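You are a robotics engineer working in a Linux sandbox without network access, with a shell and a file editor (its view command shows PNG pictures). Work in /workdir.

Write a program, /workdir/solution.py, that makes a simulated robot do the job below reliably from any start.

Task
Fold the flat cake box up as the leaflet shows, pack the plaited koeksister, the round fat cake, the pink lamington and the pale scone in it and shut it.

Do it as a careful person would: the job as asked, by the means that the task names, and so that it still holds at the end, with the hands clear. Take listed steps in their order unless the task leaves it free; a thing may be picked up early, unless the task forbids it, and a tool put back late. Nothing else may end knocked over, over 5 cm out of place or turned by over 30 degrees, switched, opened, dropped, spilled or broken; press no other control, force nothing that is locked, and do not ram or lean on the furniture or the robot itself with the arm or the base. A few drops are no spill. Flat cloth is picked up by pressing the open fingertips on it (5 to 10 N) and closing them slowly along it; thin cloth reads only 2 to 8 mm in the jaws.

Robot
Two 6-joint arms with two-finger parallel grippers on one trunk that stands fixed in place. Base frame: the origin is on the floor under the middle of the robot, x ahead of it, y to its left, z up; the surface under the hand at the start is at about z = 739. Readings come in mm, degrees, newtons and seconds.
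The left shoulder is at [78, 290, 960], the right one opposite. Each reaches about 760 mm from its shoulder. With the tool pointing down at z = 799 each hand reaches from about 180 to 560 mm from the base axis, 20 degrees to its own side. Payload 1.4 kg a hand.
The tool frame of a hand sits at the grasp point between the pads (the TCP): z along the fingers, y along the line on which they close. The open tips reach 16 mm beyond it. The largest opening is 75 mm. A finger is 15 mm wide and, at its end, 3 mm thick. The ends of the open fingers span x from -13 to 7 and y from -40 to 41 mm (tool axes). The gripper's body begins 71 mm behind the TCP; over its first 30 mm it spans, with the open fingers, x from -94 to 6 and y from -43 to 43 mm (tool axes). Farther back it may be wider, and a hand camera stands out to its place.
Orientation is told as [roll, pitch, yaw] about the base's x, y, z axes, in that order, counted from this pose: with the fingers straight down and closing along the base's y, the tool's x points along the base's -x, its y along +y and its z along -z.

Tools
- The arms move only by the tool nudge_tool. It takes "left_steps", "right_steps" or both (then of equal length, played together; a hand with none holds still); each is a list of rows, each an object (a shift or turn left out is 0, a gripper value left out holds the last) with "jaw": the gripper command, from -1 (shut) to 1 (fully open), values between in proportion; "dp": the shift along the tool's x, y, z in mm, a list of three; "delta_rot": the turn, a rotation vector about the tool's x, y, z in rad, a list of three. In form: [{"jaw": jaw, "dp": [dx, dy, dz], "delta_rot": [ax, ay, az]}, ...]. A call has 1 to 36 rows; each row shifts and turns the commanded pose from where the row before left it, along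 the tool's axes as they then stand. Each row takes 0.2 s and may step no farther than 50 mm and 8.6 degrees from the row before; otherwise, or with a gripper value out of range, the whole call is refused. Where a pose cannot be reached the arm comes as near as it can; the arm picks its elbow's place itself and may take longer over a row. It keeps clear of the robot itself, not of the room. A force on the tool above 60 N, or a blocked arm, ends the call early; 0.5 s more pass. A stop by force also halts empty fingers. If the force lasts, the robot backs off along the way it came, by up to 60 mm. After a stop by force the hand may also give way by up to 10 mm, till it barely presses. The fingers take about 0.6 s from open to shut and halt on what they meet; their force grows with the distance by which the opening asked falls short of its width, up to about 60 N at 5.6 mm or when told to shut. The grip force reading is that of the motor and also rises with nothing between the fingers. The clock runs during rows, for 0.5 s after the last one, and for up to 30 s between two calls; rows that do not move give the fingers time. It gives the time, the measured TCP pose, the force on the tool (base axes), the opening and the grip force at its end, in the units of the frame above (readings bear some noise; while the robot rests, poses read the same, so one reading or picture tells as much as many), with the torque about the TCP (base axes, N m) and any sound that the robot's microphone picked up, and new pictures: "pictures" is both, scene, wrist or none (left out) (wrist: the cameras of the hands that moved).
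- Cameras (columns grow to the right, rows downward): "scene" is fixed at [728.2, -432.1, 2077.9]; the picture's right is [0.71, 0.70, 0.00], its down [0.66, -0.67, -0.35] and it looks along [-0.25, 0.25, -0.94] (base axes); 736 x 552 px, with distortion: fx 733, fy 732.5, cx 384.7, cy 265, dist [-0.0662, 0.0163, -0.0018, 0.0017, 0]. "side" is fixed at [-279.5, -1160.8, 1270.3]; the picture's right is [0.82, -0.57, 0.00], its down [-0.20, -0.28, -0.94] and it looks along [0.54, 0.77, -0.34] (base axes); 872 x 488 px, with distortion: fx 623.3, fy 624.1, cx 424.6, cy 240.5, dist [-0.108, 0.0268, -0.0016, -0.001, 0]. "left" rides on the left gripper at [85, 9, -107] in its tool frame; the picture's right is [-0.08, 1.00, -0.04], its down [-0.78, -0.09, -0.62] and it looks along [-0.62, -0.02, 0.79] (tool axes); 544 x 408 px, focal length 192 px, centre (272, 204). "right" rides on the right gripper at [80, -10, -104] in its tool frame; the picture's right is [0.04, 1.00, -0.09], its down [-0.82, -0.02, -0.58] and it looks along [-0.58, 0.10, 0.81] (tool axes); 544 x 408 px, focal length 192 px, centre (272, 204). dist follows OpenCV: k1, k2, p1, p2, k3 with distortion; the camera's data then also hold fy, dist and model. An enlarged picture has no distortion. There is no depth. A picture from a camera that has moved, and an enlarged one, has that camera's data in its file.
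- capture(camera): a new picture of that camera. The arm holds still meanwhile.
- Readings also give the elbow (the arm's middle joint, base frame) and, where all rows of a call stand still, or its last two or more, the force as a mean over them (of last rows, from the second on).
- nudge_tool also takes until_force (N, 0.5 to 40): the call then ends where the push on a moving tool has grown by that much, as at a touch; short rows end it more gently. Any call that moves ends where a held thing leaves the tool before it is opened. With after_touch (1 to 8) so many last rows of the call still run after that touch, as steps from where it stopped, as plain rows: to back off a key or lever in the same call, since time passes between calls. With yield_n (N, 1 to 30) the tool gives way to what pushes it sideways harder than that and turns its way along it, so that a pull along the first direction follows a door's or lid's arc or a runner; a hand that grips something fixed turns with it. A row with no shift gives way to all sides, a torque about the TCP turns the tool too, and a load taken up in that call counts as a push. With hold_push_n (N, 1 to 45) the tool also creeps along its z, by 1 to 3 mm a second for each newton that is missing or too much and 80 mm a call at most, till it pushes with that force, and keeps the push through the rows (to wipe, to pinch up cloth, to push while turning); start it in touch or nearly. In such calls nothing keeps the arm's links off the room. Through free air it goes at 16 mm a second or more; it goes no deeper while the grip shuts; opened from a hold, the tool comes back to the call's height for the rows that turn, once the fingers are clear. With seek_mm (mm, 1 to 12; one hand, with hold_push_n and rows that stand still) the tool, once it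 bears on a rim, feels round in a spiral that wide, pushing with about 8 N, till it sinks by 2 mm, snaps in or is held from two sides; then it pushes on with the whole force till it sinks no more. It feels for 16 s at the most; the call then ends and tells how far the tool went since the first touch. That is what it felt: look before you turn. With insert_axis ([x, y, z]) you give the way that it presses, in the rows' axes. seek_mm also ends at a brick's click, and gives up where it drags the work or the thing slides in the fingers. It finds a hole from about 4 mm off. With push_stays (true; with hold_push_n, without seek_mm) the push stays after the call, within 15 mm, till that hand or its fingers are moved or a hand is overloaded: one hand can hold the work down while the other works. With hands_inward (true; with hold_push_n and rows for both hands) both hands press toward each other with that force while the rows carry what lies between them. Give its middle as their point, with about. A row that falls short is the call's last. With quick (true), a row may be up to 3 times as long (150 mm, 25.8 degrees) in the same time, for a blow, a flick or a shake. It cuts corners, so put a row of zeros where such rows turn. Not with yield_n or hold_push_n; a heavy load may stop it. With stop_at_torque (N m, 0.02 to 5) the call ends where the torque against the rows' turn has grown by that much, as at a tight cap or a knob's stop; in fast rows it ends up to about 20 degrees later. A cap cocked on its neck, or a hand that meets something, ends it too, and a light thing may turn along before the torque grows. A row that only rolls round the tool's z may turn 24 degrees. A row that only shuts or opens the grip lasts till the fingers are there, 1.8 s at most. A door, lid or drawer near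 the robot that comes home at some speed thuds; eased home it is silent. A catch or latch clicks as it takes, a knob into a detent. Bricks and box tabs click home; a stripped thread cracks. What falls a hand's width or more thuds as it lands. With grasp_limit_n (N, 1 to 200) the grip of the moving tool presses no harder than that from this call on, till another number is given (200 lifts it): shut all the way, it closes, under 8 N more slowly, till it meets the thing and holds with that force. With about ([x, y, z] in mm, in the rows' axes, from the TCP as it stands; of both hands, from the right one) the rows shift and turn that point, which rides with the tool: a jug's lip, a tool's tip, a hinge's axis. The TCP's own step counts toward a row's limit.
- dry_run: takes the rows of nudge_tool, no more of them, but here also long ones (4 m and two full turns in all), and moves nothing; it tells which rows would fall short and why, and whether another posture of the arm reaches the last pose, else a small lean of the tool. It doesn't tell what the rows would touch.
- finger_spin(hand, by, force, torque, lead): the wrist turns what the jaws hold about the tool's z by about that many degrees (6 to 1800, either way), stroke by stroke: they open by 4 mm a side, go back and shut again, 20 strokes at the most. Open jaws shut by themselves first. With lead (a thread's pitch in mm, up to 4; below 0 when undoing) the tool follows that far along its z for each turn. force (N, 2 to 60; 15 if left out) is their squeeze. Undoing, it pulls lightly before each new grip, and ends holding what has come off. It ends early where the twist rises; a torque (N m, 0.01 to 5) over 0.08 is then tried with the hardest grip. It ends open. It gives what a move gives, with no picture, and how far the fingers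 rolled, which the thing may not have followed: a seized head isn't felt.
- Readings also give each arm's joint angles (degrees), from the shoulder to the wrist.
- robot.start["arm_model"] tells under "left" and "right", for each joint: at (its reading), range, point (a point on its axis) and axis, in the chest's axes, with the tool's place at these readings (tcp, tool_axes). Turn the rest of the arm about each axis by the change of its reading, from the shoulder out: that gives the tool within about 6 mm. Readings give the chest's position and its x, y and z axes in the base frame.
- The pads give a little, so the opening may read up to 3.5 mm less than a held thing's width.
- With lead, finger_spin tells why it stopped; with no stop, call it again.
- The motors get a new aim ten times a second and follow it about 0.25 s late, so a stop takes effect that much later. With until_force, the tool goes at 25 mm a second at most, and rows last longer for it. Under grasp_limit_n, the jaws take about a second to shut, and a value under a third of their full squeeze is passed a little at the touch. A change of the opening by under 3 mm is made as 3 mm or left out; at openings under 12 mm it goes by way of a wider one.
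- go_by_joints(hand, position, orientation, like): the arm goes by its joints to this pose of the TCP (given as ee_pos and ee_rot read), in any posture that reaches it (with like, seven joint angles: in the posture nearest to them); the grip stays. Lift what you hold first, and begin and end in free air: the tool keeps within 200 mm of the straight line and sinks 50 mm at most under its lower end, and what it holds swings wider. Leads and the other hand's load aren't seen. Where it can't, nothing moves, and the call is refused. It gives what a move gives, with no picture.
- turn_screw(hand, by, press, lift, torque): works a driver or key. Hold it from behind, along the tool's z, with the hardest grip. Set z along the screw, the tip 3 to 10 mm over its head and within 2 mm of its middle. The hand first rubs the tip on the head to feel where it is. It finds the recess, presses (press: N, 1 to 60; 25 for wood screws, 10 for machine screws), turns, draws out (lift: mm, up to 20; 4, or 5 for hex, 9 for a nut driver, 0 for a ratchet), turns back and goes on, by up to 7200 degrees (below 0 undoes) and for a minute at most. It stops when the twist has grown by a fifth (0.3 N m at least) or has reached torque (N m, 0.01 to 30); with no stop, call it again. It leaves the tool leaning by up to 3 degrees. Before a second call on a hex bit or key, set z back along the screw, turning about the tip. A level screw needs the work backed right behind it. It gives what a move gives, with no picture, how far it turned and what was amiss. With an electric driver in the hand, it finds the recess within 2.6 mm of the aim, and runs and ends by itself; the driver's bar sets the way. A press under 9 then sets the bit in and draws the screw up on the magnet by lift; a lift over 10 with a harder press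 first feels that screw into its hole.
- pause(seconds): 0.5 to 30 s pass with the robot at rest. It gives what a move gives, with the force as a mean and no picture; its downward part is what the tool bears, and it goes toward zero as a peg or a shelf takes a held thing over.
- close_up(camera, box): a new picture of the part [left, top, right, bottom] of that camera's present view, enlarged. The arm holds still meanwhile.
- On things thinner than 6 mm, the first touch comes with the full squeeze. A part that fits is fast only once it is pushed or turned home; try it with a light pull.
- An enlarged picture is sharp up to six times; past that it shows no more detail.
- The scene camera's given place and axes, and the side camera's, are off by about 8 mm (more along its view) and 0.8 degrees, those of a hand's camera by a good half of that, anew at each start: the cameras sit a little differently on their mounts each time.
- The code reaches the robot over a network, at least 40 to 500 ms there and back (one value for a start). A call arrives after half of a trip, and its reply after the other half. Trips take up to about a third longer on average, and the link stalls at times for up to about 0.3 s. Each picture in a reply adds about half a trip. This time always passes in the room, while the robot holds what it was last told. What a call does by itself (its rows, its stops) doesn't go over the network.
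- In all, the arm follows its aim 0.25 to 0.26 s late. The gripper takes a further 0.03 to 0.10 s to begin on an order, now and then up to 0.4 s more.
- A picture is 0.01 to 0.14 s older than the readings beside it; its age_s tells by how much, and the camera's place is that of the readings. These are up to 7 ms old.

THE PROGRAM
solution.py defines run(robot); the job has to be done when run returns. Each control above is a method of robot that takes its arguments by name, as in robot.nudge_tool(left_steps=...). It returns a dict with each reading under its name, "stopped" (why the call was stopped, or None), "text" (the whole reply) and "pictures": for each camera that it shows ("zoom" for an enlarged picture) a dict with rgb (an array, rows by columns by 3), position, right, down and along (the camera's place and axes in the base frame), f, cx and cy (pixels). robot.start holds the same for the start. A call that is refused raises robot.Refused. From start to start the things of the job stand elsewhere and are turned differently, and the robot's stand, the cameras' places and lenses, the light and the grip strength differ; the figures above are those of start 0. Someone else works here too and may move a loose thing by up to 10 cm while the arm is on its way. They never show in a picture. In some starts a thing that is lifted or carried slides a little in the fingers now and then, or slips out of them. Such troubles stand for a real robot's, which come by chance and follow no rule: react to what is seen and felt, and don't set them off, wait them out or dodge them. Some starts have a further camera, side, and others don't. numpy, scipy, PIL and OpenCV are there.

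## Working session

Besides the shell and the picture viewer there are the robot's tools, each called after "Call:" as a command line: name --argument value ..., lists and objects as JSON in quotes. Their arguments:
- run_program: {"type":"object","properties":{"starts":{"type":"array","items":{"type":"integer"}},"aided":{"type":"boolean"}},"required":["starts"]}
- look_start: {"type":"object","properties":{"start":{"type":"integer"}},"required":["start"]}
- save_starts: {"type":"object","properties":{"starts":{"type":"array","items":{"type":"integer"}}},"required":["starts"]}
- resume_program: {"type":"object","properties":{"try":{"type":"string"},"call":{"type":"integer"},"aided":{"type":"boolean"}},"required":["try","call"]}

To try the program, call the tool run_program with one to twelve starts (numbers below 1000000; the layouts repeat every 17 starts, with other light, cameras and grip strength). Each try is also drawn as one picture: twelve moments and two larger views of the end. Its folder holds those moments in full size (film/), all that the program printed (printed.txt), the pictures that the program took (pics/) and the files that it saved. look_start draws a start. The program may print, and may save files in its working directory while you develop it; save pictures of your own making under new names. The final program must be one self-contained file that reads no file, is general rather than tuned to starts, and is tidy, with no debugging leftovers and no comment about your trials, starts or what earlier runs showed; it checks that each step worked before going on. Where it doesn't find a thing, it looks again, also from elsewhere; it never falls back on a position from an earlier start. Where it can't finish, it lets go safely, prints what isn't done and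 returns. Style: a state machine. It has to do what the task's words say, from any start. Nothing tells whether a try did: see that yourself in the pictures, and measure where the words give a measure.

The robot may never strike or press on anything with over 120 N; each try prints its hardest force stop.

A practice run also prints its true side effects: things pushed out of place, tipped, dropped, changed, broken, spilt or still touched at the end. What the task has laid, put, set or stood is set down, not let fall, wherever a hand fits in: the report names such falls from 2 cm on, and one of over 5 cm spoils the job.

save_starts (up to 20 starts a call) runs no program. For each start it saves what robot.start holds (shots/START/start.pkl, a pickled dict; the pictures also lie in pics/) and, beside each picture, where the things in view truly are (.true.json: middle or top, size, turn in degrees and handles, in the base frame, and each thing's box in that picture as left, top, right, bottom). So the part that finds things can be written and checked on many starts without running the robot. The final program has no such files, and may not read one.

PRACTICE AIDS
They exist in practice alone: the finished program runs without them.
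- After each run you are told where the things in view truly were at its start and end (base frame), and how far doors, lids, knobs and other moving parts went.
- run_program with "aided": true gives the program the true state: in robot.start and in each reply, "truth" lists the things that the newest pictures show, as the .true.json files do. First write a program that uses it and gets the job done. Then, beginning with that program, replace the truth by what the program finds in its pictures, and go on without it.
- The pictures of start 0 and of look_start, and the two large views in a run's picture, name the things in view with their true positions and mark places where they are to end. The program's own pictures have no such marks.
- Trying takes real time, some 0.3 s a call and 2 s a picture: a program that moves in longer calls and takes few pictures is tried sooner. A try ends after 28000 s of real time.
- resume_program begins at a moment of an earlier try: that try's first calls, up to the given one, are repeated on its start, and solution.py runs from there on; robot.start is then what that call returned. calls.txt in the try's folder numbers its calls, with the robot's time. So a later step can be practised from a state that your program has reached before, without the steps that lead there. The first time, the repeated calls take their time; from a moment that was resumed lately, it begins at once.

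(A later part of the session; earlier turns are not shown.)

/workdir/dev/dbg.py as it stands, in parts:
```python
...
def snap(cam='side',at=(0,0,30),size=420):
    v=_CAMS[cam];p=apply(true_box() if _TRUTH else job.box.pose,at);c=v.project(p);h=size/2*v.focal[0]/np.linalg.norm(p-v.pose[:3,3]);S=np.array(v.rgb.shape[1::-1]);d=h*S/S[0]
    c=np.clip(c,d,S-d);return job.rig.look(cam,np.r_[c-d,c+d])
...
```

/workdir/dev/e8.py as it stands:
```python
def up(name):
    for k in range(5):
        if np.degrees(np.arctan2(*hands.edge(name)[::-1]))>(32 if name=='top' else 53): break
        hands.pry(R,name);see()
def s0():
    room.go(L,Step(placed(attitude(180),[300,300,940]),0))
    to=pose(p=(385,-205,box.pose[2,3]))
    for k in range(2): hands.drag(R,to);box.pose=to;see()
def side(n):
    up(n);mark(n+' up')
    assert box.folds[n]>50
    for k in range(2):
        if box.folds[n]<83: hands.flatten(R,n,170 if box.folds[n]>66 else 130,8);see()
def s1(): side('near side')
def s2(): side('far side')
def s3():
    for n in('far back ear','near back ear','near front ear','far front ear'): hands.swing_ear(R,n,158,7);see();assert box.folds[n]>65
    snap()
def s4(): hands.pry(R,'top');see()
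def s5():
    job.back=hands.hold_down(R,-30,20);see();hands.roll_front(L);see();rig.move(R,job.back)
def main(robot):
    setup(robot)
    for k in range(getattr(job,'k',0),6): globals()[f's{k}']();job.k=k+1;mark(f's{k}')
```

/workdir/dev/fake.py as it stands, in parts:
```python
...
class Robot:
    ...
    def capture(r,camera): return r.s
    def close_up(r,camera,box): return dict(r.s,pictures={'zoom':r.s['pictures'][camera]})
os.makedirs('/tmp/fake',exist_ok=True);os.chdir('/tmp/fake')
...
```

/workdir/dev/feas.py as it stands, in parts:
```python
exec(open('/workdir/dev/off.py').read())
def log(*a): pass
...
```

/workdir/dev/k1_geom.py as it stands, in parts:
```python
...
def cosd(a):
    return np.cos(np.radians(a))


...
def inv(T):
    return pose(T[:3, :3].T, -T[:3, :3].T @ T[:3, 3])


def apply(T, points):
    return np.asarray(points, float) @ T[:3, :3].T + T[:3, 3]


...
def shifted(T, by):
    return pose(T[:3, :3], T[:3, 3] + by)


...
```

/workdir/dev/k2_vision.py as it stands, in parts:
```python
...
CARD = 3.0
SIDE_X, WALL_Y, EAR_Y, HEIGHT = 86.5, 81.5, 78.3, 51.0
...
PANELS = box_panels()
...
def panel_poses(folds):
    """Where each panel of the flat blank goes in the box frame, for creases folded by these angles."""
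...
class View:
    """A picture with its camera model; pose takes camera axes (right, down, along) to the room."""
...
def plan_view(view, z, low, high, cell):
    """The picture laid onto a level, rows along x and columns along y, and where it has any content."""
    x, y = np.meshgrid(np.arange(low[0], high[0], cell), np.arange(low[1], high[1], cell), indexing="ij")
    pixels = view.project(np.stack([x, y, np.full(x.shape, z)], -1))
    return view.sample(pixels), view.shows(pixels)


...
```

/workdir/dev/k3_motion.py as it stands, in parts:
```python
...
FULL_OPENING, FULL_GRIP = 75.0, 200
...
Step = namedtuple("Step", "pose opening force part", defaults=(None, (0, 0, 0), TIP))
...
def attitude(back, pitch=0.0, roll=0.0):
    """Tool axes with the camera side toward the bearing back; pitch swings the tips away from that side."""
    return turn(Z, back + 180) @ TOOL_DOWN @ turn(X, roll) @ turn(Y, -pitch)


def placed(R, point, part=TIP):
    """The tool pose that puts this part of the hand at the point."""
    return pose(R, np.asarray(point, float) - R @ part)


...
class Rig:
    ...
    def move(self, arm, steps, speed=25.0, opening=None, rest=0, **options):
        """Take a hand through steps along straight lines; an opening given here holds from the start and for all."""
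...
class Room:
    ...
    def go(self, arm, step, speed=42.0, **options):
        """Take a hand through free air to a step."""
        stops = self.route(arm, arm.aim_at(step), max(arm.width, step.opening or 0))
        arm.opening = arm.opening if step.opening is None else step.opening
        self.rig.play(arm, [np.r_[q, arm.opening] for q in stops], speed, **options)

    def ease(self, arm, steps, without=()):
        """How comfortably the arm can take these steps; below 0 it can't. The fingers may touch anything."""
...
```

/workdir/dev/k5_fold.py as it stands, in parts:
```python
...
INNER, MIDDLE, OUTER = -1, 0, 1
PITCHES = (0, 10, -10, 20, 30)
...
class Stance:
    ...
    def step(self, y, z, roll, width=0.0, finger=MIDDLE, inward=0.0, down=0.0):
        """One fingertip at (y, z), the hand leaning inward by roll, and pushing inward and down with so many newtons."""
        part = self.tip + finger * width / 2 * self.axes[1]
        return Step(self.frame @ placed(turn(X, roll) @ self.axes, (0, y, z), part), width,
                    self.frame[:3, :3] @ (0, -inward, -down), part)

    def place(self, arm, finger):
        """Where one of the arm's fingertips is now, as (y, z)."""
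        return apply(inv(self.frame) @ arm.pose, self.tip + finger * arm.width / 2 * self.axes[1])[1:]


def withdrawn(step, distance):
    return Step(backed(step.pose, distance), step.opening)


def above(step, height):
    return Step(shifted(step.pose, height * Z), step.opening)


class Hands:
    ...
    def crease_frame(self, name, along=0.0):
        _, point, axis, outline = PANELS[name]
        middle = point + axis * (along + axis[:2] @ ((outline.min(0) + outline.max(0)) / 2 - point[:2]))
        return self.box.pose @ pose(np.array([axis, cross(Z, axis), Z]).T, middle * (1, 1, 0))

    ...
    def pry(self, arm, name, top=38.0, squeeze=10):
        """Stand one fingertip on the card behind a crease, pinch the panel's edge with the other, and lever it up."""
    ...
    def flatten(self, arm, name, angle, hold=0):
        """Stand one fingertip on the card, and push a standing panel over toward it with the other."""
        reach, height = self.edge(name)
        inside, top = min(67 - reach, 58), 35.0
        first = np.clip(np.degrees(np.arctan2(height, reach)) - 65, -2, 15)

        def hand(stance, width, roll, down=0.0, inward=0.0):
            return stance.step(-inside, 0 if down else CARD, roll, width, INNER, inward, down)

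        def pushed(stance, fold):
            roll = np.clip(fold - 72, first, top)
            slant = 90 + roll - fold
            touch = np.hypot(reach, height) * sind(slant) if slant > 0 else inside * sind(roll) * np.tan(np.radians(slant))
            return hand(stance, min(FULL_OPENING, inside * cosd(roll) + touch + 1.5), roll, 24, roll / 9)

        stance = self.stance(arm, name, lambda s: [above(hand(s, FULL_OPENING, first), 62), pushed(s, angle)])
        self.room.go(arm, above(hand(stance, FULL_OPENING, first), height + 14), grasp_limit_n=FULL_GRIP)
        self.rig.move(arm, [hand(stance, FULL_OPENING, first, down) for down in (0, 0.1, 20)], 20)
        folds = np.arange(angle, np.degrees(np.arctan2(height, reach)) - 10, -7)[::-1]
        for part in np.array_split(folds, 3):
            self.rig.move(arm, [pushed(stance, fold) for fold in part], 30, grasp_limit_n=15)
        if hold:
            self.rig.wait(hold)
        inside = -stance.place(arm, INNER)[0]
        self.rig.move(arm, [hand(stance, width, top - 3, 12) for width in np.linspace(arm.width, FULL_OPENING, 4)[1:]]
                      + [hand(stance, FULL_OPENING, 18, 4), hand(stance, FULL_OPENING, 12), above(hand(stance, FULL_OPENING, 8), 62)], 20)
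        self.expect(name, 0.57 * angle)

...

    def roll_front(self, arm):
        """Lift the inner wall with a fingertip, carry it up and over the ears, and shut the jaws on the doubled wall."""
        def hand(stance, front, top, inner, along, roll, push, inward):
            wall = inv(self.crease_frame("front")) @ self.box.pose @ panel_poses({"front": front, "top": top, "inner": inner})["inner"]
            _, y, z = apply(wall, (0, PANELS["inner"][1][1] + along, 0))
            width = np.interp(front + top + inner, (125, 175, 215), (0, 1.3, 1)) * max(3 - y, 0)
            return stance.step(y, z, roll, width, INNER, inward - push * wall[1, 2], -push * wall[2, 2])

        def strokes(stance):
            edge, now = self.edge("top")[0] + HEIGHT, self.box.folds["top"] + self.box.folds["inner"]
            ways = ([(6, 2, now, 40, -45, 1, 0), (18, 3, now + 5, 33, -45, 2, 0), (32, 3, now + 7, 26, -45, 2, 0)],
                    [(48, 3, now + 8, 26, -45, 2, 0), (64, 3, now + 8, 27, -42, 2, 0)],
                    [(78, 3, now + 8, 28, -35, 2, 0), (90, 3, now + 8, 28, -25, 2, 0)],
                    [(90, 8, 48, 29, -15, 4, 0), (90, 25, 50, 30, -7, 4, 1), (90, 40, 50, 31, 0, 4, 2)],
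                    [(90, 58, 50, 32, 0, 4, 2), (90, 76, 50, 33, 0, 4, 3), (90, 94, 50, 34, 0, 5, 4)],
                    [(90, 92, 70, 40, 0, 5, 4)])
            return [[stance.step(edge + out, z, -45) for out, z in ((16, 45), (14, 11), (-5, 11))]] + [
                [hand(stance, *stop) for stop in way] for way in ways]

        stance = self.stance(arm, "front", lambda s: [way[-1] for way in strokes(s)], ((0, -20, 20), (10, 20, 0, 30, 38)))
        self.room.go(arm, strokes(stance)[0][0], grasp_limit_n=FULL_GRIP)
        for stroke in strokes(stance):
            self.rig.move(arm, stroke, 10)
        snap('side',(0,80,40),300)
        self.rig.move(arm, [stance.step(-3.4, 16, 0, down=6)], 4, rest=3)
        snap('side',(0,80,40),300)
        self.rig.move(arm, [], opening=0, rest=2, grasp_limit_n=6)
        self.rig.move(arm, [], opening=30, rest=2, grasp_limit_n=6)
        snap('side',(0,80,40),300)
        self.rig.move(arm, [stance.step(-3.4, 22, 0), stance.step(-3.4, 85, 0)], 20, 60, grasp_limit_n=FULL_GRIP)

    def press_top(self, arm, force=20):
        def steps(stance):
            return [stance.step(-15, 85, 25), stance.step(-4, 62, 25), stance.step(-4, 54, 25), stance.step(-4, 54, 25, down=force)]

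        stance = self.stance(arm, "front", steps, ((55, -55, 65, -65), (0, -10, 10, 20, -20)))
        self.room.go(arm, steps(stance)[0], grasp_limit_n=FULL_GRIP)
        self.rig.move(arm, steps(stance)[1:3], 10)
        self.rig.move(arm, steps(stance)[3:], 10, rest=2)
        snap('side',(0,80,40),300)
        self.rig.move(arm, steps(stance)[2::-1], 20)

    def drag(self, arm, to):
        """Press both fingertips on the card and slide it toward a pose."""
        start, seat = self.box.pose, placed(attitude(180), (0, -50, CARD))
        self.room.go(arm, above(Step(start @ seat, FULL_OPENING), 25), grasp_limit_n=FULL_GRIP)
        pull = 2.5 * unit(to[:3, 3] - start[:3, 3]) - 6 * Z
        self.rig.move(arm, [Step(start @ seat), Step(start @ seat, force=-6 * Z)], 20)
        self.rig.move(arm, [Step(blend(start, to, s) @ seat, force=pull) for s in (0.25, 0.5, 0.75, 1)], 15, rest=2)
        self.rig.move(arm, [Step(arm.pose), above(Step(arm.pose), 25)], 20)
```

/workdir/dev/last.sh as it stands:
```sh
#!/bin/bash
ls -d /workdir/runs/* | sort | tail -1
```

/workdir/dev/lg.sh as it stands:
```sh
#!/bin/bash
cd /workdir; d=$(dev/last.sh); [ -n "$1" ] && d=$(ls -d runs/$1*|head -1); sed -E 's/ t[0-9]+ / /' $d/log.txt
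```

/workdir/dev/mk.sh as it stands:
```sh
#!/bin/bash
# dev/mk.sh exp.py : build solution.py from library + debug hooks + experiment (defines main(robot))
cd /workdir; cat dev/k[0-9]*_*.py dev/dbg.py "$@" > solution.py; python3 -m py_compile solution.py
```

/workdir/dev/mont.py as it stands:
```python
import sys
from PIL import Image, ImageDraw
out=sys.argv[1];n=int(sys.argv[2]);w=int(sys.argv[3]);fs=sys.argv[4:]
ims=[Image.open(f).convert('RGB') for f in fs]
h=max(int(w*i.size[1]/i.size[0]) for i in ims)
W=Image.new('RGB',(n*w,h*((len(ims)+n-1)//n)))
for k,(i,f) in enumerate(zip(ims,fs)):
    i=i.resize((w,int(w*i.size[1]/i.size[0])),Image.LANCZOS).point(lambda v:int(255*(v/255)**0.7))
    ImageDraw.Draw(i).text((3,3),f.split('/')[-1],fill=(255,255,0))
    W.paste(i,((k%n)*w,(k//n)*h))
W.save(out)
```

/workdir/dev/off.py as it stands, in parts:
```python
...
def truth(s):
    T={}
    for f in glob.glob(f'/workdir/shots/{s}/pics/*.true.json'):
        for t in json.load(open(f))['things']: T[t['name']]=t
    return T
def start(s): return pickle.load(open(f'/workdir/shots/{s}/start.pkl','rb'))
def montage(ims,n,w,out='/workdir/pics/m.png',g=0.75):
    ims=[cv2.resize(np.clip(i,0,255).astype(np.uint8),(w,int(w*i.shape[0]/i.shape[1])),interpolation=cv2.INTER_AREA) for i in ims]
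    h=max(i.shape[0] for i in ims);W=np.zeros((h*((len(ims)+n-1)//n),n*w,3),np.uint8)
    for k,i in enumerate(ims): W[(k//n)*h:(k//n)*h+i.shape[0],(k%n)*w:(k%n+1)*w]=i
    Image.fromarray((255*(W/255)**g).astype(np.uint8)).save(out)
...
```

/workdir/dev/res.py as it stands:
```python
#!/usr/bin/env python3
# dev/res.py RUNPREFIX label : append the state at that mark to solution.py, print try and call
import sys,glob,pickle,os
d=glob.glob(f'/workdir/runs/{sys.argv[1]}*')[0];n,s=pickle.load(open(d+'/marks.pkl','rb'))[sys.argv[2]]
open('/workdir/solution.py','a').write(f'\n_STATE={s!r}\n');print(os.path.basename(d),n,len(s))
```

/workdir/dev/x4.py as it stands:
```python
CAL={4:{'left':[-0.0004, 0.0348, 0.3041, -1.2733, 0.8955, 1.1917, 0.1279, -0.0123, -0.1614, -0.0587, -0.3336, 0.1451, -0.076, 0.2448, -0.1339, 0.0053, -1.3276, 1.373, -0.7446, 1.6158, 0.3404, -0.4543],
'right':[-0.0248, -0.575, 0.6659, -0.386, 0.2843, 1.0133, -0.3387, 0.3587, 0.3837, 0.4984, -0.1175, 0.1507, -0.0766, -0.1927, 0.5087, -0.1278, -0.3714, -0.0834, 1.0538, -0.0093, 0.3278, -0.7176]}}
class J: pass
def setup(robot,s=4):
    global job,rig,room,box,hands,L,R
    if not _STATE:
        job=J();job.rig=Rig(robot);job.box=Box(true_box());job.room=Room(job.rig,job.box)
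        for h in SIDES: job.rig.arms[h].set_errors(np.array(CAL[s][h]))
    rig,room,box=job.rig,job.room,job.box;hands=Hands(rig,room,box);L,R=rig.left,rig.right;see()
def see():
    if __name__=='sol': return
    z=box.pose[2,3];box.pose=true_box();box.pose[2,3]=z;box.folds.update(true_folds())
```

Call:
resume_program --try "031_start4" --call 115 --aided true

```text
start 4: the program ran to its end; ended at 376 s after 24 calls; force stops 0; side effects: none; picture: runs/034_start4/film.png
truly, at the start (base frame, mm): flat cake box middle [428.0, -132.0, 735.0], turned -179.0 degrees; plaited koeksister middle [394.0, 350.0, 748.0], turned -134.0 degrees; flat cake box inside top [428.0, -134.0, 737.0], turned -179.0 degrees; round fat cake middle [446.0, 316.0, 752.0], turned 173.0 degrees; pink lamington middle [529.0, 281.0, 751.0], turned 37.0 degrees; pale scone middle [607.0, 281.0, 752.0], turned 91.0 degrees; flat cake box right front ear middle [314.0, -28.0, 735.0], turned to -0.0 degrees (shut 90.0, open 0.0); flat cake box right side middle [316.0, -135.0, 735.0], turned to 0.0 degrees (shut 90.0, open 0.0); flat cake box front wall middle [425.0, -25.0, 735.0], turned to -0.0 degrees (shut 90.0, open 0.0); flat cake box wall top middle [425.0, 4.0, 735.0], turned to -0.0 degrees (shut 90.0, open 0.0); flat cake box inner wall middle [424.0, 32.0, 735.0], turned to -0.0 degrees (shut 90.0, open 0.0); flat cake box right back ear middle [319.0, -242.0, 735.0], turned to 0.0 degrees (shut 90.0, open 0.0); flat cake box back wall middle [431.0, -239.0, 735.0], turned to -0.0 degrees (shut 90.0, open 0.0); flat cake box left front ear middle [537.0, -22.0, 735.0], turned to -0.0 degrees (shut 90.0, open 0.0); flat cake box left side middle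 [540.0, -129.0, 735.0], turned to 0.0 degrees (shut 90.0, open 0.0); enamel cake tray middle [509.0, 306.0, 740.0], turned -106.0 degrees
truly, at the end (base frame, mm): flat cake box middle [400.0, -208.0, 735.0], turned -167.0 degrees; plaited koeksister middle [394.0, 350.0, 748.0], turned -134.0 degrees; flat cake box inside top [400.0, -210.0, 737.0], turned -167.0 degrees; round fat cake middle [446.0, 316.0, 752.0], turned 173.0 degrees; pink lamington middle [529.0, 281.0, 751.0], turned 37.0 degrees; pale scone middle [607.0, 281.0, 752.0], turned 91.0 degrees; flat cake box inner wall middle [376.0, -110.0, 800.0], turned to 75.6 degrees (shut 90.0, open 0.0); flat cake box wall top middle [373.0, -96.0, 778.0], turned to 2.5 degrees (shut 90.0, open 0.0); flat cake box right back ear middle [361.0, -297.0, 761.0], turned to 90.7 degrees (shut 90.0, open 0.0); flat cake box front wall middle [377.0, -113.0, 756.0], turned to 51.6 degrees (shut 90.0, open 0.0); flat cake box right front ear middle [326.0, -145.0, 761.0], turned to 90.1 degrees (shut 90.0, open 0.0); flat cake box left front ear middle [438.0, -116.0, 763.0], turned to 85.4 degrees (shut 90.0, open 0.0); flat cake box back wall middle [424.0, -313.0, 735.0], turned to -0.0 degrees (shut 90.0, open 0.0); flat cake box left back ear middle [475.0, -270.0, 762.0], turned to 91.3 degrees (shut 90.0, open 0.0); flat cake box right side middle [316.0, -228.0, 761.0], turned to 90.4 degrees (shut 90.0, open 0.0); flat cake box left side middle [485.0, -188.0, 761.0], turned to 86.8 degrees (shut 90.0, open 0.0)
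truly, parts that move: flat cake box right front ear turns from 90 (shut) to 0 (open) degrees: -0 at the start, -0 to 93.7 on the way, 90.1 at the end; flat cake box right side turns from 90 (shut) to 0 (open) degrees: 0 at the start, 0 to 90.4 on the way, 90.4 at the end; flat cake box front wall turns from 90 (shut) to 0 (open) degrees: -0 at the start, -0.1 to 90.6 on the way, 51.6 at the end; flat cake box wall top turns from 90 (shut) to 0 (open) degrees: -0 at the start, -0 to 14.4 on the way, 2.5 at the end; flat cake box inner wall turns from 90 (shut) to 0 (open) degrees: -0 at the start, -0 to 132 on the way, 75.6 at the end; flat cake box right back ear turns from 90 (shut) to 0 (open) degrees: 0 at the start, 0 to 90.7 on the way, 90.7 at the end; flat cake box back wall turns from 90 (shut) to 0 (open) degrees: -0 at the start, -0 to -0 on the way, -0 at the end; flat cake box left front ear turns from 90 (shut) to 0 (open) degrees: -0 at the start, -0 to 92.5 on the way, 85.4 at the end
```

```bash
cd /workdir && dev/lg.sh; python3 dev/mont.py /tmp/m.png 3 560 $(ls $(dev/last.sh)/pics/*zoom*.png | tail -3)
```

```text
stance top 14.0 [  0.  132.5   0. ] [-9.2  0.  -3.9]
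#116 r[4 156 24] F[-4 -3 3] w75 |400,-210 y13 nS90 fS88 nFE93 fFE82 nBE91 fBE91
#117 r[6 157 4] F[-2 -3 24] w75
#118 r[6 153 3] F[-1 1 24] w70 g9 |400,-209 y13
#119 r[3 143 27] F[0 2 26] w61 g10 T9 I50
#120 T7 I52
#121 r[5 156 40] F[-4 -3 0] w75 T1 I26
== s4 121 cpu 0.5
stance bottom 14.0 [-22.  -0.   0.] [-10.   0.   0.]
#122 r[-25 -57 73] F[0 0 1] w0 g43
#123 r[-23 -32 4] F[2 -3 26] w0 g43
stance front 9.2 [ 0.  81.5  0. ] [-8.7  0.  -5. ]
#124 l[4 205 46] F[1 -1 3] w0 g40
#125 l[5 182 12] F[0 2 2] w0 g40
#126 l[5 147 55] F[-1 5 -1] w0 g41 F14 T13 I55
#127 l[5 107 81] F[0 3 2] w0 g40 F46 I58 fS86 fFE84
#128 l[6 66 86] F[-3 8 2] w0 g40 F76 T11 I54 fFE88
#129 l[6 59 61] F[2 -5 3] w48 F90 T14 I77 fFE90
#130 l[9 67 56] F[1 -4 9] w32 g5 T10 I94 fFE92
#131 l[9 70 56] F[-1 -4 11] w25 g7 I99
#133 l[8 79 56] F[-2 1 15] w8 g55 T8 I132 nFE90 fFE90
#135 l[8 79 56] F[-2 6 15] w8 g10 T11 I130
#136 l[8 70 29] F[-1 2 6] w31 g1 T12
#138 l[6 80 86] F[-1 6 -2] w60 F52 T2 I76 fFE85
#139 r[-24 -58 71] F[-5 4 0] w0 g43 |400,-208 y13
== s5 139 cpu 0.8
== end 139 cpu 0.8
```

```bash
cd /workdir && python3 - <<'E'
s=open('dev/k5_fold.py').read()
a=s.index('    def roll_front(');b=s.index('    def press_top(')
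s=s[:a]+'''    def roll_front(self, arm):
        """Lift the inner wall with a fingertip, carry it up and over the ears, and shut the jaws on the doubled wall."""
        def hand(stance, front, inner, along, roll, push, outside=None):
            wall = inv(self.crease_frame("front")) @ self.box.pose @ panel_poses({"front": front, "top": 8, "inner": inner - 8})["inner"]
            _, y, z = apply(wall, (0, PANELS["inner"][1][1] + along, 0 if outside else -2))
            return stance.step(y, z, roll, outside - y if outside else 0, INNER, -push * wall[1, 2], -push * wall[2, 2])

        def strokes(stance):
            now = self.box.folds["top"] + self.box.folds["inner"]
            first = hand(stance, 0, now, 30, -45, 0)
            ways = ([(0, now, 28, -45, 0), (15, now + 10, 28, -45, 1.5), (30, now + 14, 29, -45, 1.5)],
                    [(45, now + 16, 30, -45, 1.5), (60, now + 16, 30, -38, 1.5)],
                    [(75, now + 16, 31, -25, 1.5), (88, 62, 33, -12, 1.5, 5), (90, 78, 35, 0, 2, 17)],
                    [(90, 95, 36, 0, 3, 17), (90, 112, 37, 0, 3, 14)],
                    [(90, 128, 39, 0, 3, 9), (90, 145, 42, 0, 3, 6)])
            return [[above(withdrawn(first, 32), 15), withdrawn(first, 32)]] + [[hand(stance, *stop) for stop in way] for way in ways]

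        stance = self.stance(arm, "front", lambda s: [way[-1] for way in strokes(s)] + [s.step(-3.4, 22, 18, down=8)],
                             ((0, -20, 20), (10, 20, 0, 30, 38)))
        self.room.go(arm, strokes(stance)[0][0], grasp_limit_n=FULL_GRIP)
        for stroke in strokes(stance):
            self.rig.move(arm, stroke, 10)
        self.rig.move(arm, [stance.step(-3.4, 18, 0, down=6)], 4, rest=3)
        z = stance.place(arm, MIDDLE)[1]
        for roll in (9, 18):
            self.rig.move(arm, [stance.step(-3.4 + roll / 4, z, roll, down=8)], 6, rest=3, grasp_limit_n=30)
        self.rig.move(arm, [stance.step(0, z, 12, down=6)], opening=0, rest=2, grasp_limit_n=6)
        self.rig.move(arm, [stance.step(0, z, 12)], opening=40, rest=2, grasp_limit_n=FULL_GRIP)
        snap('side',(0,80,40),300)
        self.rig.move(arm, [stance.step(-3.4, 50, 0), stance.step(-3.4, 85, 0)], 20, 60)

'''+s[b:]
s=s.replace('''            return [[above(withdrawn(first, 32), 15), withdrawn(first, 32)]]''','''            outside = Step(shifted(first.pose, 32 * stance.frame[:3, 1]), 0)
            return [[above(outside, 25), outside]]''')
open('dev/k5_fold.py','w').write(s)
s=open('dev/e8.py').read()
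s=s.replace("def s5():\n","def s5():\n    hands.pry(R,'top');see()\n").replace("hands.roll_front(L)","\ndef s6(): hands.roll_front(L)").replace("0),6)","0),7)")
open('dev/e8.py','w').write(s)
E
dev/mk.sh dev/x4.py dev/e8.py; python3 dev/res.py 031 s3;python3 dev/fake.py; tail -18 /tmp/fake/log.txt
```

```text
031_start4 115 6316
way[-1] for way in strokes(s)] + [s.step(-3.4, 22, 18, down=8)],
                         ((0, -20, 20), (10, 20, 0, 30, 38)))
  File "/workdir/solution.py", line 779, in stance
    raise Trouble("the %s hand can't get at the %s" % (arm.side, name))
sol.Trouble: the left hand can't get at the front

Traceback (most recent call last):
  File "/workdir/solution.py", line 1013, in run
    main(robot)
    ~~~~^^^^^^^
  File "/workdir/solution.py", line 1055, in main
    for k in range(getattr(job,'k',0),7): globals()[f's{k}']();job.k=k+1;mark(f's{k}')
                                          ~~~~~~~~~~~~~~~~~~^^
  File "/workdir/solution.py", line 1052, in s6
    def s6(): hands.roll_front(L);see();rig.move(R,job.back)
              ~~~~~~~~~~~~~~~~^^^
  File "/workdir/solution.py", line 921, in roll_front
    stance = self.stance(arm, "front", lambda s: [way[-1] for way in strokes(s)] + [s.step(-3.4, 22, 18, down=8)],
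  File "/workdir/solution.py", line 779, in stance
    raise Trouble("the %s hand can't get at the %s" % (arm.side, name))
sol.Trouble: the left hand can't get at the front

== end 131 cpu 0.8
```

```bash
cd /workdir && cat > /tmp/a.py <<'E'
exec(open('/workdir/dev/off.py').read())
ims=[]
for s in range(17):
    T=truth(s);b=T['flat cake box'];v=View(start(s)['pictures']['scene'])
    im,_=plan_view(v,b['centre'][2],(100,-800),(900,550),2.5);im=im[::-1,::-1].copy()
    for y in(-400,-200,0,200): cv2.line(im,(int((550-y)/2.5),300),(int((550-y)/2.5),320),(255,0,0),2)
    cv2.drawMarker(im,(int((550+150)/2.5),int((900-395)/2.5)),(255,0,0),0,14,2)
    cv2.putText(im,str(s),(5,25),0,0.9,(255,255,0),2);ims.append(im)
montage(ims,4,480,'/tmp/m.png')
E
python3 /tmp/a.py
```

```text
(no output)
```

View /tmp/m.png

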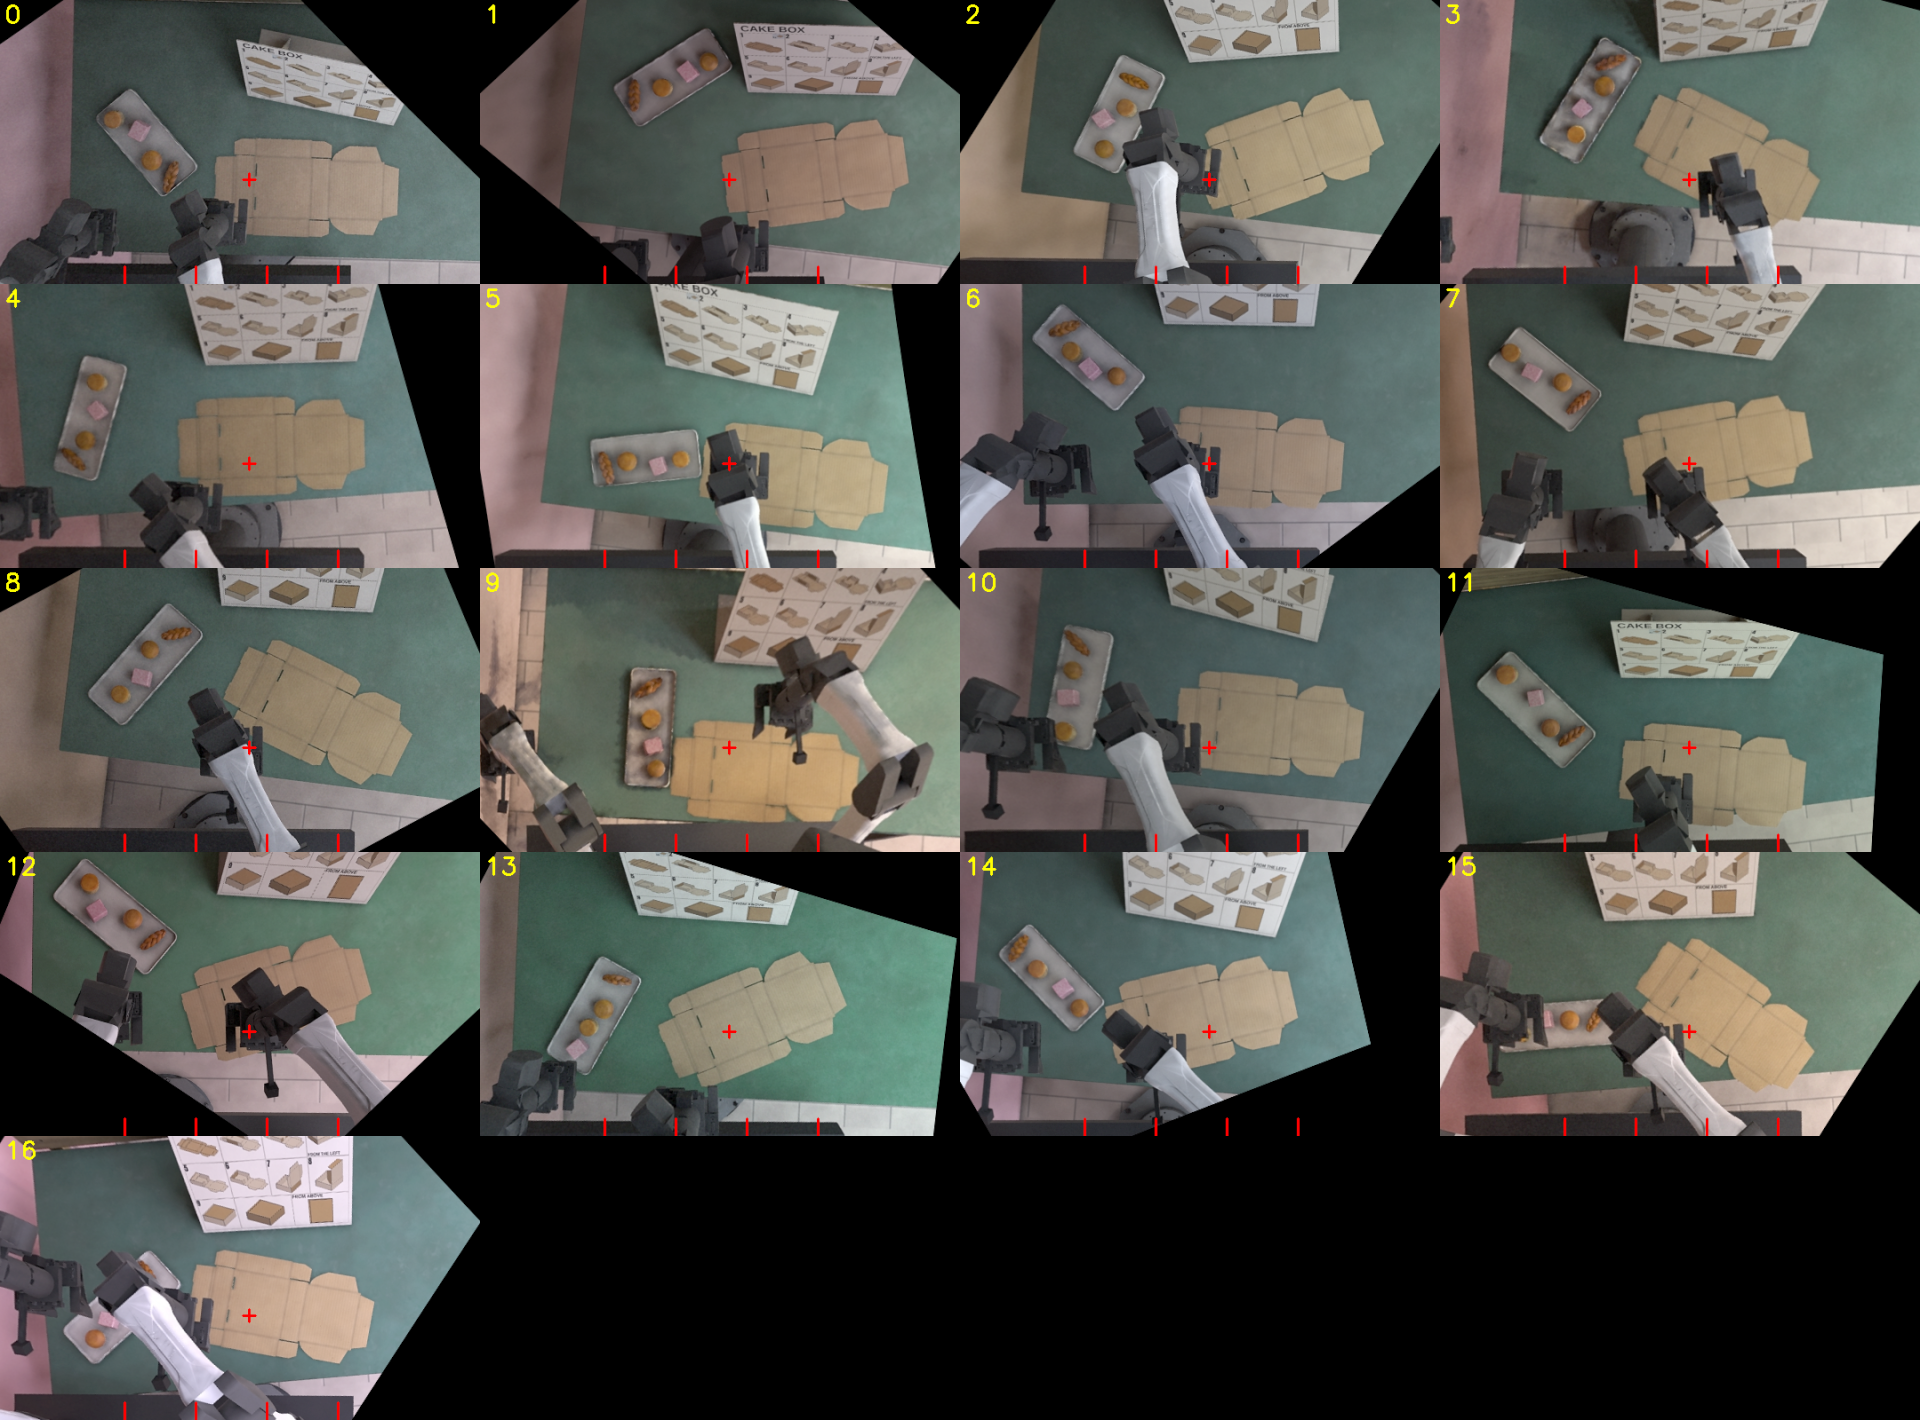

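```bash
cd /workdir && cp dev/k5_fold.py dev/old/k5_v2.py && python3 - <<'E'
s=open('dev/k5_fold.py').read()
a=s.index('    def roll_front(');b=s.index('    def press_top(')
s=s[:a]+'''    def tuck(self, arm):
        """Push the raised inner wall over the ears and down with one fingertip, and shut the jaws on the doubled wall."""
        now = self.box.folds["front"]
        slope = now + self.box.folds["top"] + self.box.folds["inner"]

        def hand(stance, angle, push=0.0):
            front, top = np.interp(angle, (slope, 205), (now, 90)), self.box.folds["top"] + 2 * push
            wall = inv(self.crease_frame("front")) @ self.box.pose @ panel_poses({"front": front, "top": top, "inner": angle - front - top})["inner"]
            _, y, z = apply(wall, (0, PANELS["inner"][1][1] + np.interp(angle, (130, 180, 235), (30, 35, 41)), 0))
            outside = 59 * cosd(front) + np.interp(angle, (200, 235), (17, 6))
            return stance.step(y, z, 0, min(outside - y, FULL_OPENING), INNER, -push * wall[1, 2], -push * wall[2, 2])

        stance = self.stance(arm, "front", lambda s: [above(hand(s, slope), 25), hand(s, 200), s.step(-3.4, 22, 18, down=8)],
                             ((0, -20, 20), PITCHES))
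        self.room.go(arm, above(hand(stance, slope), 25), grasp_limit_n=FULL_GRIP)
        for part in np.array_split(np.linspace(slope, 235, 10), 5):
            self.rig.move(arm, [hand(stance, angle, (angle - slope) / 40) for angle in part], 10)
        self.rig.move(arm, [stance.step(-3.4, 18, 0, down=6)], 4, rest=3)
        z = stance.place(arm, MIDDLE)[1]
        for roll in (9, 18):
            self.rig.move(arm, [stance.step(-3.4 + roll / 4, z, roll, down=8)], 6, rest=3, grasp_limit_n=30)
        self.rig.move(arm, [stance.step(0, z, 12, down=6)], opening=0, rest=2, grasp_limit_n=6)
        self.rig.move(arm, [stance.step(0, z, 12)], opening=40, rest=2, grasp_limit_n=FULL_GRIP)
        snap('side',(0,80,40),300)
        self.rig.move(arm, [stance.step(-3.4, 50, 0), stance.step(-3.4, 95, 0)], 20, 70)

'''+s[b:]
open('dev/k5_fold.py','w').write(s)
s=open('dev/e8.py').read()
a=s.index('def s5');b=s.index('def main')
s=s[:a]+'''def s6(): hands.tuck(R);see()
'''+s[b:]
s=s.replace("def s6(): ","def s6(): room.go(L,Step(placed(attitude(180),[300,300,940]),0));")
open('dev/e8.py','w').write(s)
E
dev/mk.sh dev/x4.py dev/e8.py; python3 dev/res.py 034 s5;python3 dev/fake.py; tail -14 /tmp/fake/log.txt
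```

```text
034_start4 139 6552
#141 t5 r[2 117 94] F[0 0 0] w36
#142 t7 r[0 106 71] F[0 0 0] w41
#143 t8 r[0 91 65] F[0 0 0] w50
#144 t9 r[-2 81 49] F[0 0 0] w54
#145 t10 r[-2 76 34] F[0 0 0] w48
#146 t11 r[-2 83 21] F[0 0 0] w32
#147 t14 r[-6 74 2] F[0 0 0] w0
#148 t16 r[-9 73 -18] F[0 0 0] w0
#149 t18 r[-10 72 -19] F[0 0 0] w0
#150 t19 r[-3 75 -8] F[0 0 0] w0
#151 t20 r[2 83 6] F[0 0 0] w40
#153 t22 r[1 77 98] F[0 0 0] w70
== s6 153 cpu 0.6
== end 153 cpu 0.6
```

Call:
resume_program --try "034_start4" --call 139 --aided true

```text
start 4: the program ran to its end; ended at 399 s after 14 calls; force stops 0; side effects: none; picture: runs/035_start4/film.png
truly, at the start (base frame, mm): flat cake box middle [428.0, -132.0, 735.0], turned -179.0 degrees; plaited koeksister middle [394.0, 350.0, 748.0], turned -134.0 degrees; flat cake box inside top [428.0, -134.0, 737.0], turned -179.0 degrees; round fat cake middle [446.0, 316.0, 752.0], turned 173.0 degrees; pink lamington middle [529.0, 281.0, 751.0], turned 37.0 degrees; pale scone middle [607.0, 281.0, 752.0], turned 91.0 degrees; flat cake box right front ear middle [314.0, -28.0, 735.0], turned to -0.0 degrees (shut 90.0, open 0.0); flat cake box right side middle [316.0, -135.0, 735.0], turned to 0.0 degrees (shut 90.0, open 0.0); flat cake box front wall middle [425.0, -25.0, 735.0], turned to -0.0 degrees (shut 90.0, open 0.0); flat cake box wall top middle [425.0, 4.0, 735.0], turned to -0.0 degrees (shut 90.0, open 0.0); flat cake box inner wall middle [424.0, 32.0, 735.0], turned to -0.0 degrees (shut 90.0, open 0.0); flat cake box right back ear middle [319.0, -242.0, 735.0], turned to 0.0 degrees (shut 90.0, open 0.0); flat cake box back wall middle [431.0, -239.0, 735.0], turned to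 -0.0 degrees (shut 90.0, open 0.0); flat cake box left front ear middle [537.0, -22.0, 735.0], turned to -0.0 degrees (shut 90.0, open 0.0); flat cake box left side middle [540.0, -129.0, 735.0], turned to 0.0 degrees (shut 90.0, open 0.0); enamel cake tray middle [509.0, 306.0, 740.0], turned -106.0 degrees
truly, at the end (base frame, mm): flat cake box middle [399.0, -209.0, 735.0], turned -167.0 degrees; plaited koeksister middle [394.0, 350.0, 748.0], turned -134.0 degrees; flat cake box inside top [400.0, -211.0, 737.0], turned -167.0 degrees; round fat cake middle [446.0, 316.0, 752.0], turned 173.0 degrees; pink lamington middle [529.0, 281.0, 751.0], turned 37.0 degrees; pale scone middle [607.0, 281.0, 752.0], turned 91.0 degrees; flat cake box inner wall middle [379.0, -121.0, 791.0], turned to 79.0 degrees (shut 90.0, open 0.0); flat cake box wall top middle [374.0, -99.0, 779.0], turned to 29.3 degrees (shut 90.0, open 0.0); flat cake box front wall middle [377.0, -114.0, 756.0], turned to 52.2 degrees (shut 90.0, open 0.0); flat cake box left front ear middle [437.0, -119.0, 761.0], turned to 87.5 degrees (shut 90.0, open 0.0); flat cake box right front ear middle [326.0, -146.0, 760.0], turned to 89.6 degrees (shut 90.0, open 0.0); flat cake box left side middle [483.0, -190.0, 761.0], turned to 90.1 degrees (shut 90.0, open 0.0); flat cake box right side middle [315.0, -229.0, 761.0], turned to 90.9 degrees (shut 90.0, open 0.0); flat cake box left back ear middle [473.0, -272.0, 761.0], turned to 91.2 degrees (shut 90.0, open 0.0); flat cake box right back ear middle [361.0, -298.0, 760.0], turned to 90.7 degrees (shut 90.0, open 0.0); flat cake box back wall middle [423.0, -314.0, 735.0], turned to -0.0 degrees (shut 90.0, open 0.0)
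truly, parts that move: flat cake box right front ear turns from 90 (shut) to 0 (open) degrees: -0 at the start, -0 to 93.7 on the way, 89.6 at the end; flat cake box right side turns from 90 (shut) to 0 (open) degrees: 0 at the start, 0 to 90.9 on the way, 90.9 at the end; flat cake box front wall turns from 90 (shut) to 0 (open) degrees: -0 at the start, -0.1 to 90.6 on the way, 52.2 at the end; flat cake box wall top turns from 90 (shut) to 0 (open) degrees: -0 at the start, -0 to 58.4 on the way, 29.3 at the end; flat cake box inner wall turns from 90 (shut) to 0 (open) degrees: -0 at the start, -0 to 135 on the way, 79 at the end; flat cake box right back ear turns from 90 (shut) to 0 (open) degrees: 0 at the start, 0 to 90.7 on the way, 90.7 at the end; flat cake box back wall turns from 90 (shut) to 0 (open) degrees: -0 at the start, -0 to -0 on the way, -0 at the end; flat cake box left front ear turns from 90 (shut) to 0 (open) degrees: -0 at the start, -0 to 92.5 on the way, 87.5 at the end
```

```bash
cd /workdir && dev/lg.sh
```

```text
#140 l[18 520 207] F[6 -2 3] w0 g43 |400,-208 y13 F52 T2 I76 nS90 fS87 nFE90 fFE85 nBE91 fBE91
stance front 14.0 [ 0.  81.5  0. ] [-10.   0.   0.]
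#141 r[1 117 95] F[-1 -1 -1] w36
#142 r[2 111 69] F[3 1 2] w41 |400,-209 y13 F53 I88
#143 r[2 98 64] F[4 1 4] w49 |401,-211 y13 F66 T4 I95 fFE87
#144 r[1 88 55] F[-3 1 2] w52 F76 T6 I105 fFE88
#145 r[2 80 42] F[0 1 3] w47 |400,-210 y13 F86 T8 I120 fFE89
#146 r[1 77 31] F[5 1 5] w31 |399,-205 y13 F90 T10 I135 fS89
#147 r[1 76 29] F[-2 0 11] w13 g37 |399,-203 y13 F91 T34 I132
#148 r[3 78 28] F[2 3 7] w13 g26 |399,-208 y13 T47 I126 fS90
#149 r[2 81 28] F[2 4 10] w14 g32 |400,-210 y13 T58 I121
#150 r[2 83 27] F[-1 0 5] w14 g6
#151 r[2 80 28] F[-1 -1 0] w40 |399,-208 y13 F88 T42 I110
#153 r[2 76 94] F[0 -1 -2] w70 |399,-209 y13 F52 T29 I79 fFE88
== s6 153 cpu 0.5
== end 153 cpu 0.5
```

```bash
cd /workdir && python3 - <<'E'
s=open('dev/k5_fold.py').read()
s=s.replace("return stance.step(y, z, 0, min(outside - y, FULL_OPENING)","return stance.step(y, z, np.interp(angle, (180, 235), (0, -14)), min(outside - y, FULL_OPENING)")
s=s.replace("self.rig.move(arm, [stance.step(-3.4, 18, 0, down=6)], 4, rest=3)","self.rig.move(arm, [stance.step(-7, 18, -12, down=6)], 4, rest=3, grasp_limit_n=30)")
s=s.replace("for roll in (9, 18):","for roll in (0, 9, 18, 27, 36):").replace("stance.step(0, z, 12","stance.step(5, z, 33").replace("opening=40, rest=2","opening=70, rest=2")
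open('dev/k5_fold.py','w').write(s)
E
dev/mk.sh dev/x4.py dev/e8.py; python3 dev/res.py 034 s5
```

```text
034_start4 139 6552
```

Call:
resume_program --try "034_start4" --call 139 --aided true

```text
start 4: the program ran to its end; ended at 406 s after 17 calls; force stops 0; side effects: none; picture: runs/036_start4/film.png
truly, at the start (base frame, mm): flat cake box middle [428.0, -132.0, 735.0], turned -179.0 degrees; plaited koeksister middle [394.0, 350.0, 748.0], turned -134.0 degrees; flat cake box inside top [428.0, -134.0, 737.0], turned -179.0 degrees; round fat cake middle [446.0, 316.0, 752.0], turned 173.0 degrees; pink lamington middle [529.0, 281.0, 751.0], turned 37.0 degrees; pale scone middle [607.0, 281.0, 752.0], turned 91.0 degrees; flat cake box right front ear middle [314.0, -28.0, 735.0], turned to -0.0 degrees (shut 90.0, open 0.0); flat cake box right side middle [316.0, -135.0, 735.0], turned to 0.0 degrees (shut 90.0, open 0.0); flat cake box front wall middle [425.0, -25.0, 735.0], turned to -0.0 degrees (shut 90.0, open 0.0); flat cake box wall top middle [425.0, 4.0, 735.0], turned to -0.0 degrees (shut 90.0, open 0.0); flat cake box inner wall middle [424.0, 32.0, 735.0], turned to -0.0 degrees (shut 90.0, open 0.0); flat cake box right back ear middle [319.0, -242.0, 735.0], turned to 0.0 degrees (shut 90.0, open 0.0); flat cake box back wall middle [431.0, -239.0, 735.0], turned to -0.0 degrees (shut 90.0, open 0.0); flat cake box left front ear middle [537.0, -22.0, 735.0], turned to -0.0 degrees (shut 90.0, open 0.0); flat cake box left side middle [540.0, -129.0, 735.0], turned to 0.0 degrees (shut 90.0, open 0.0); enamel cake tray middle [509.0, 306.0, 740.0], turned -106.0 degrees
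truly, at the end (base frame, mm): flat cake box middle [402.0, -216.0, 735.0], turned -167.0 degrees; plaited koeksister middle [394.0, 350.0, 748.0], turned -134.0 degrees; flat cake box inside top [402.0, -217.0, 737.0], turned -167.0 degrees; round fat cake middle [446.0, 316.0, 752.0], turned 173.0 degrees; pink lamington middle [529.0, 281.0, 751.0], turned 37.0 degrees; pale scone middle [607.0, 281.0, 752.0], turned 91.0 degrees; flat cake box wall top middle [384.0, -139.0, 787.0], turned to 78.1 degrees (shut 90.0, open 0.0); flat cake box inner wall middle [385.0, -143.0, 763.0], turned to 100.9 degrees (shut 90.0, open 0.0); flat cake box front wall middle [383.0, -136.0, 761.0], turned to 89.6 degrees (shut 90.0, open 0.0); flat cake box left front ear middle [440.0, -126.0, 761.0], turned to 89.6 degrees (shut 90.0, open 0.0); flat cake box right front ear middle [329.0, -152.0, 760.0], turned to 89.6 degrees (shut 90.0, open 0.0); flat cake box left side middle [486.0, -196.0, 761.0], turned to 89.6 degrees (shut 90.0, open 0.0); flat cake box right side middle [318.0, -235.0, 761.0], turned to 91.1 degrees (shut 90.0, open 0.0); flat cake box left back ear middle [476.0, -278.0, 761.0], turned to 91.2 degrees (shut 90.0, open 0.0); flat cake box right back ear middle [364.0, -305.0, 760.0], turned to 90.7 degrees (shut 90.0, open 0.0); flat cake box back wall middle [426.0, -320.0, 735.0], turned to 0.0 degrees (shut 90.0, open 0.0)
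truly, parts that move: flat cake box right front ear turns from 90 (shut) to 0 (open) degrees: -0 at the start, -0 to 90.1 on the way, 89.6 at the end; flat cake box right side turns from 90 (shut) to 0 (open) degrees: 0 at the start, 0 to 91.1 on the way, 91.1 at the end; flat cake box front wall turns from 90 (shut) to 0 (open) degrees: -0 at the start, -0 to 90.6 on the way, 89.6 at the end; flat cake box wall top turns from 90 (shut) to 0 (open) degrees: -0 at the start, -0 to 79.7 on the way, 78.1 at the end; flat cake box inner wall turns from 90 (shut) to 0 (open) degrees: -0 at the start, -0 to 134.8 on the way, 100.9 at the end; flat cake box right back ear turns from 90 (shut) to 0 (open) degrees: 0 at the start, 0 to 90.7 on the way, 90.7 at the end; flat cake box back wall turns from 90 (shut) to 0 (open) degrees: -0 at the start, -2.1 to 0.7 on the way, 0 at the end; flat cake box left front ear turns from 90 (shut) to 0 (open) degrees: -0 at the start, -0 to 90 on the way, 89.6 at the end
```

```bash
cd /workdir && dev/lg.sh | tail -16
```

```text
#142 r[2 111 69] F[3 1 2] w41 |400,-209 y13 F53 I88
#143 r[2 98 64] F[4 1 4] w49 |401,-211 y13 F66 T4 I95 fFE87
#144 r[2 88 55] F[-2 0 3] w52 |400,-212 y13 F75 T6 I104 fFE88
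#145 r[2 80 38] F[-3 -1 2] w47 F88 T8 I120 fFE89
#146 r[1 76 28] F[-1 0 6] w31 |400,-208 y13 F90 T10 I135 fS88
#147 r[2 77 13] F[6 4 10] w15 g25 |399,-204 y13 TILT9 T33 I131 B-2
#148 r[2 77 25] F[7 4 6] w13 g26 |400,-206 y13 T42 I128 B-0 fS89
#149 r[2 79 24] F[3 4 6] w11 g26 |400,-208 y13 T55 I124
#150 r[2 80 23] F[3 4 10] w13 g34 |402,-215 y13 T66 I114
#151 r[1 82 22] F[-2 4 10] w18 g31 T77 I103
#152 r[2 83 23] F[-3 5 13] w22 g30 |402,-216 y13 TILT1 T80 I101 !heard: click, click
#153 r[2 85 23] F[4 0 6] w24 g7 |402,-216 y13
#154 r[1 96 30] F[1 0 1] w70 T78
#156 r[1 84 95] F[0 -1 -1] w70
== s6 156 cpu 0.6
== end 156 cpu 0.6
```

```bash
cd /workdir
python3 - <<'E'
s=open('dev/k5_fold.py').read()
s=s.replace("inside, top = min(67 - reach, 58), 35.0","inside, top = min(67 - reach, 1.12 * np.hypot(reach, height)), 35.0")
a=s.index('    def press_top(');b=s.index('    def drag(')
s=s[:a]+'''    def press_top(self, arm, force=25):
        """Press on the top of the doubled wall with the ends of both fingers."""
        def steps(back):
            T = self.box.pose @ placed(attitude(back), (0, EAR_Y, HEIGHT + CARD))
            return [above(Step(T, 60), 25), Step(T, 60), Step(T, 60, -force * Z)]

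        way = max(map(steps, (90, 270)), key=lambda way: self.room.ease(arm, way))
        self.room.go(arm, way[0], grasp_limit_n=FULL_GRIP)
        self.rig.move(arm, way[1:], 15, rest=2)
        return way[1::-1]

'''+s[b:]
open('dev/k5_fold.py','w').write(s)
s=open('dev/e8.py').read()
s=s.replace("def main",'''def s7(): rig.move(R,hands.press_top(R));see()
def s8(): side('far wing')
def s9(): side('near wing')
def s10(): side('flap');snap()
def main''').replace("0),7)","0),11)").replace("<83","<92").replace("130,8","130,5")
open('dev/e8.py','w').write(s)
E
dev/mk.sh dev/x4.py dev/e8.py; python3 dev/res.py 036 s6
```

```text
036_start4 156 6520
```

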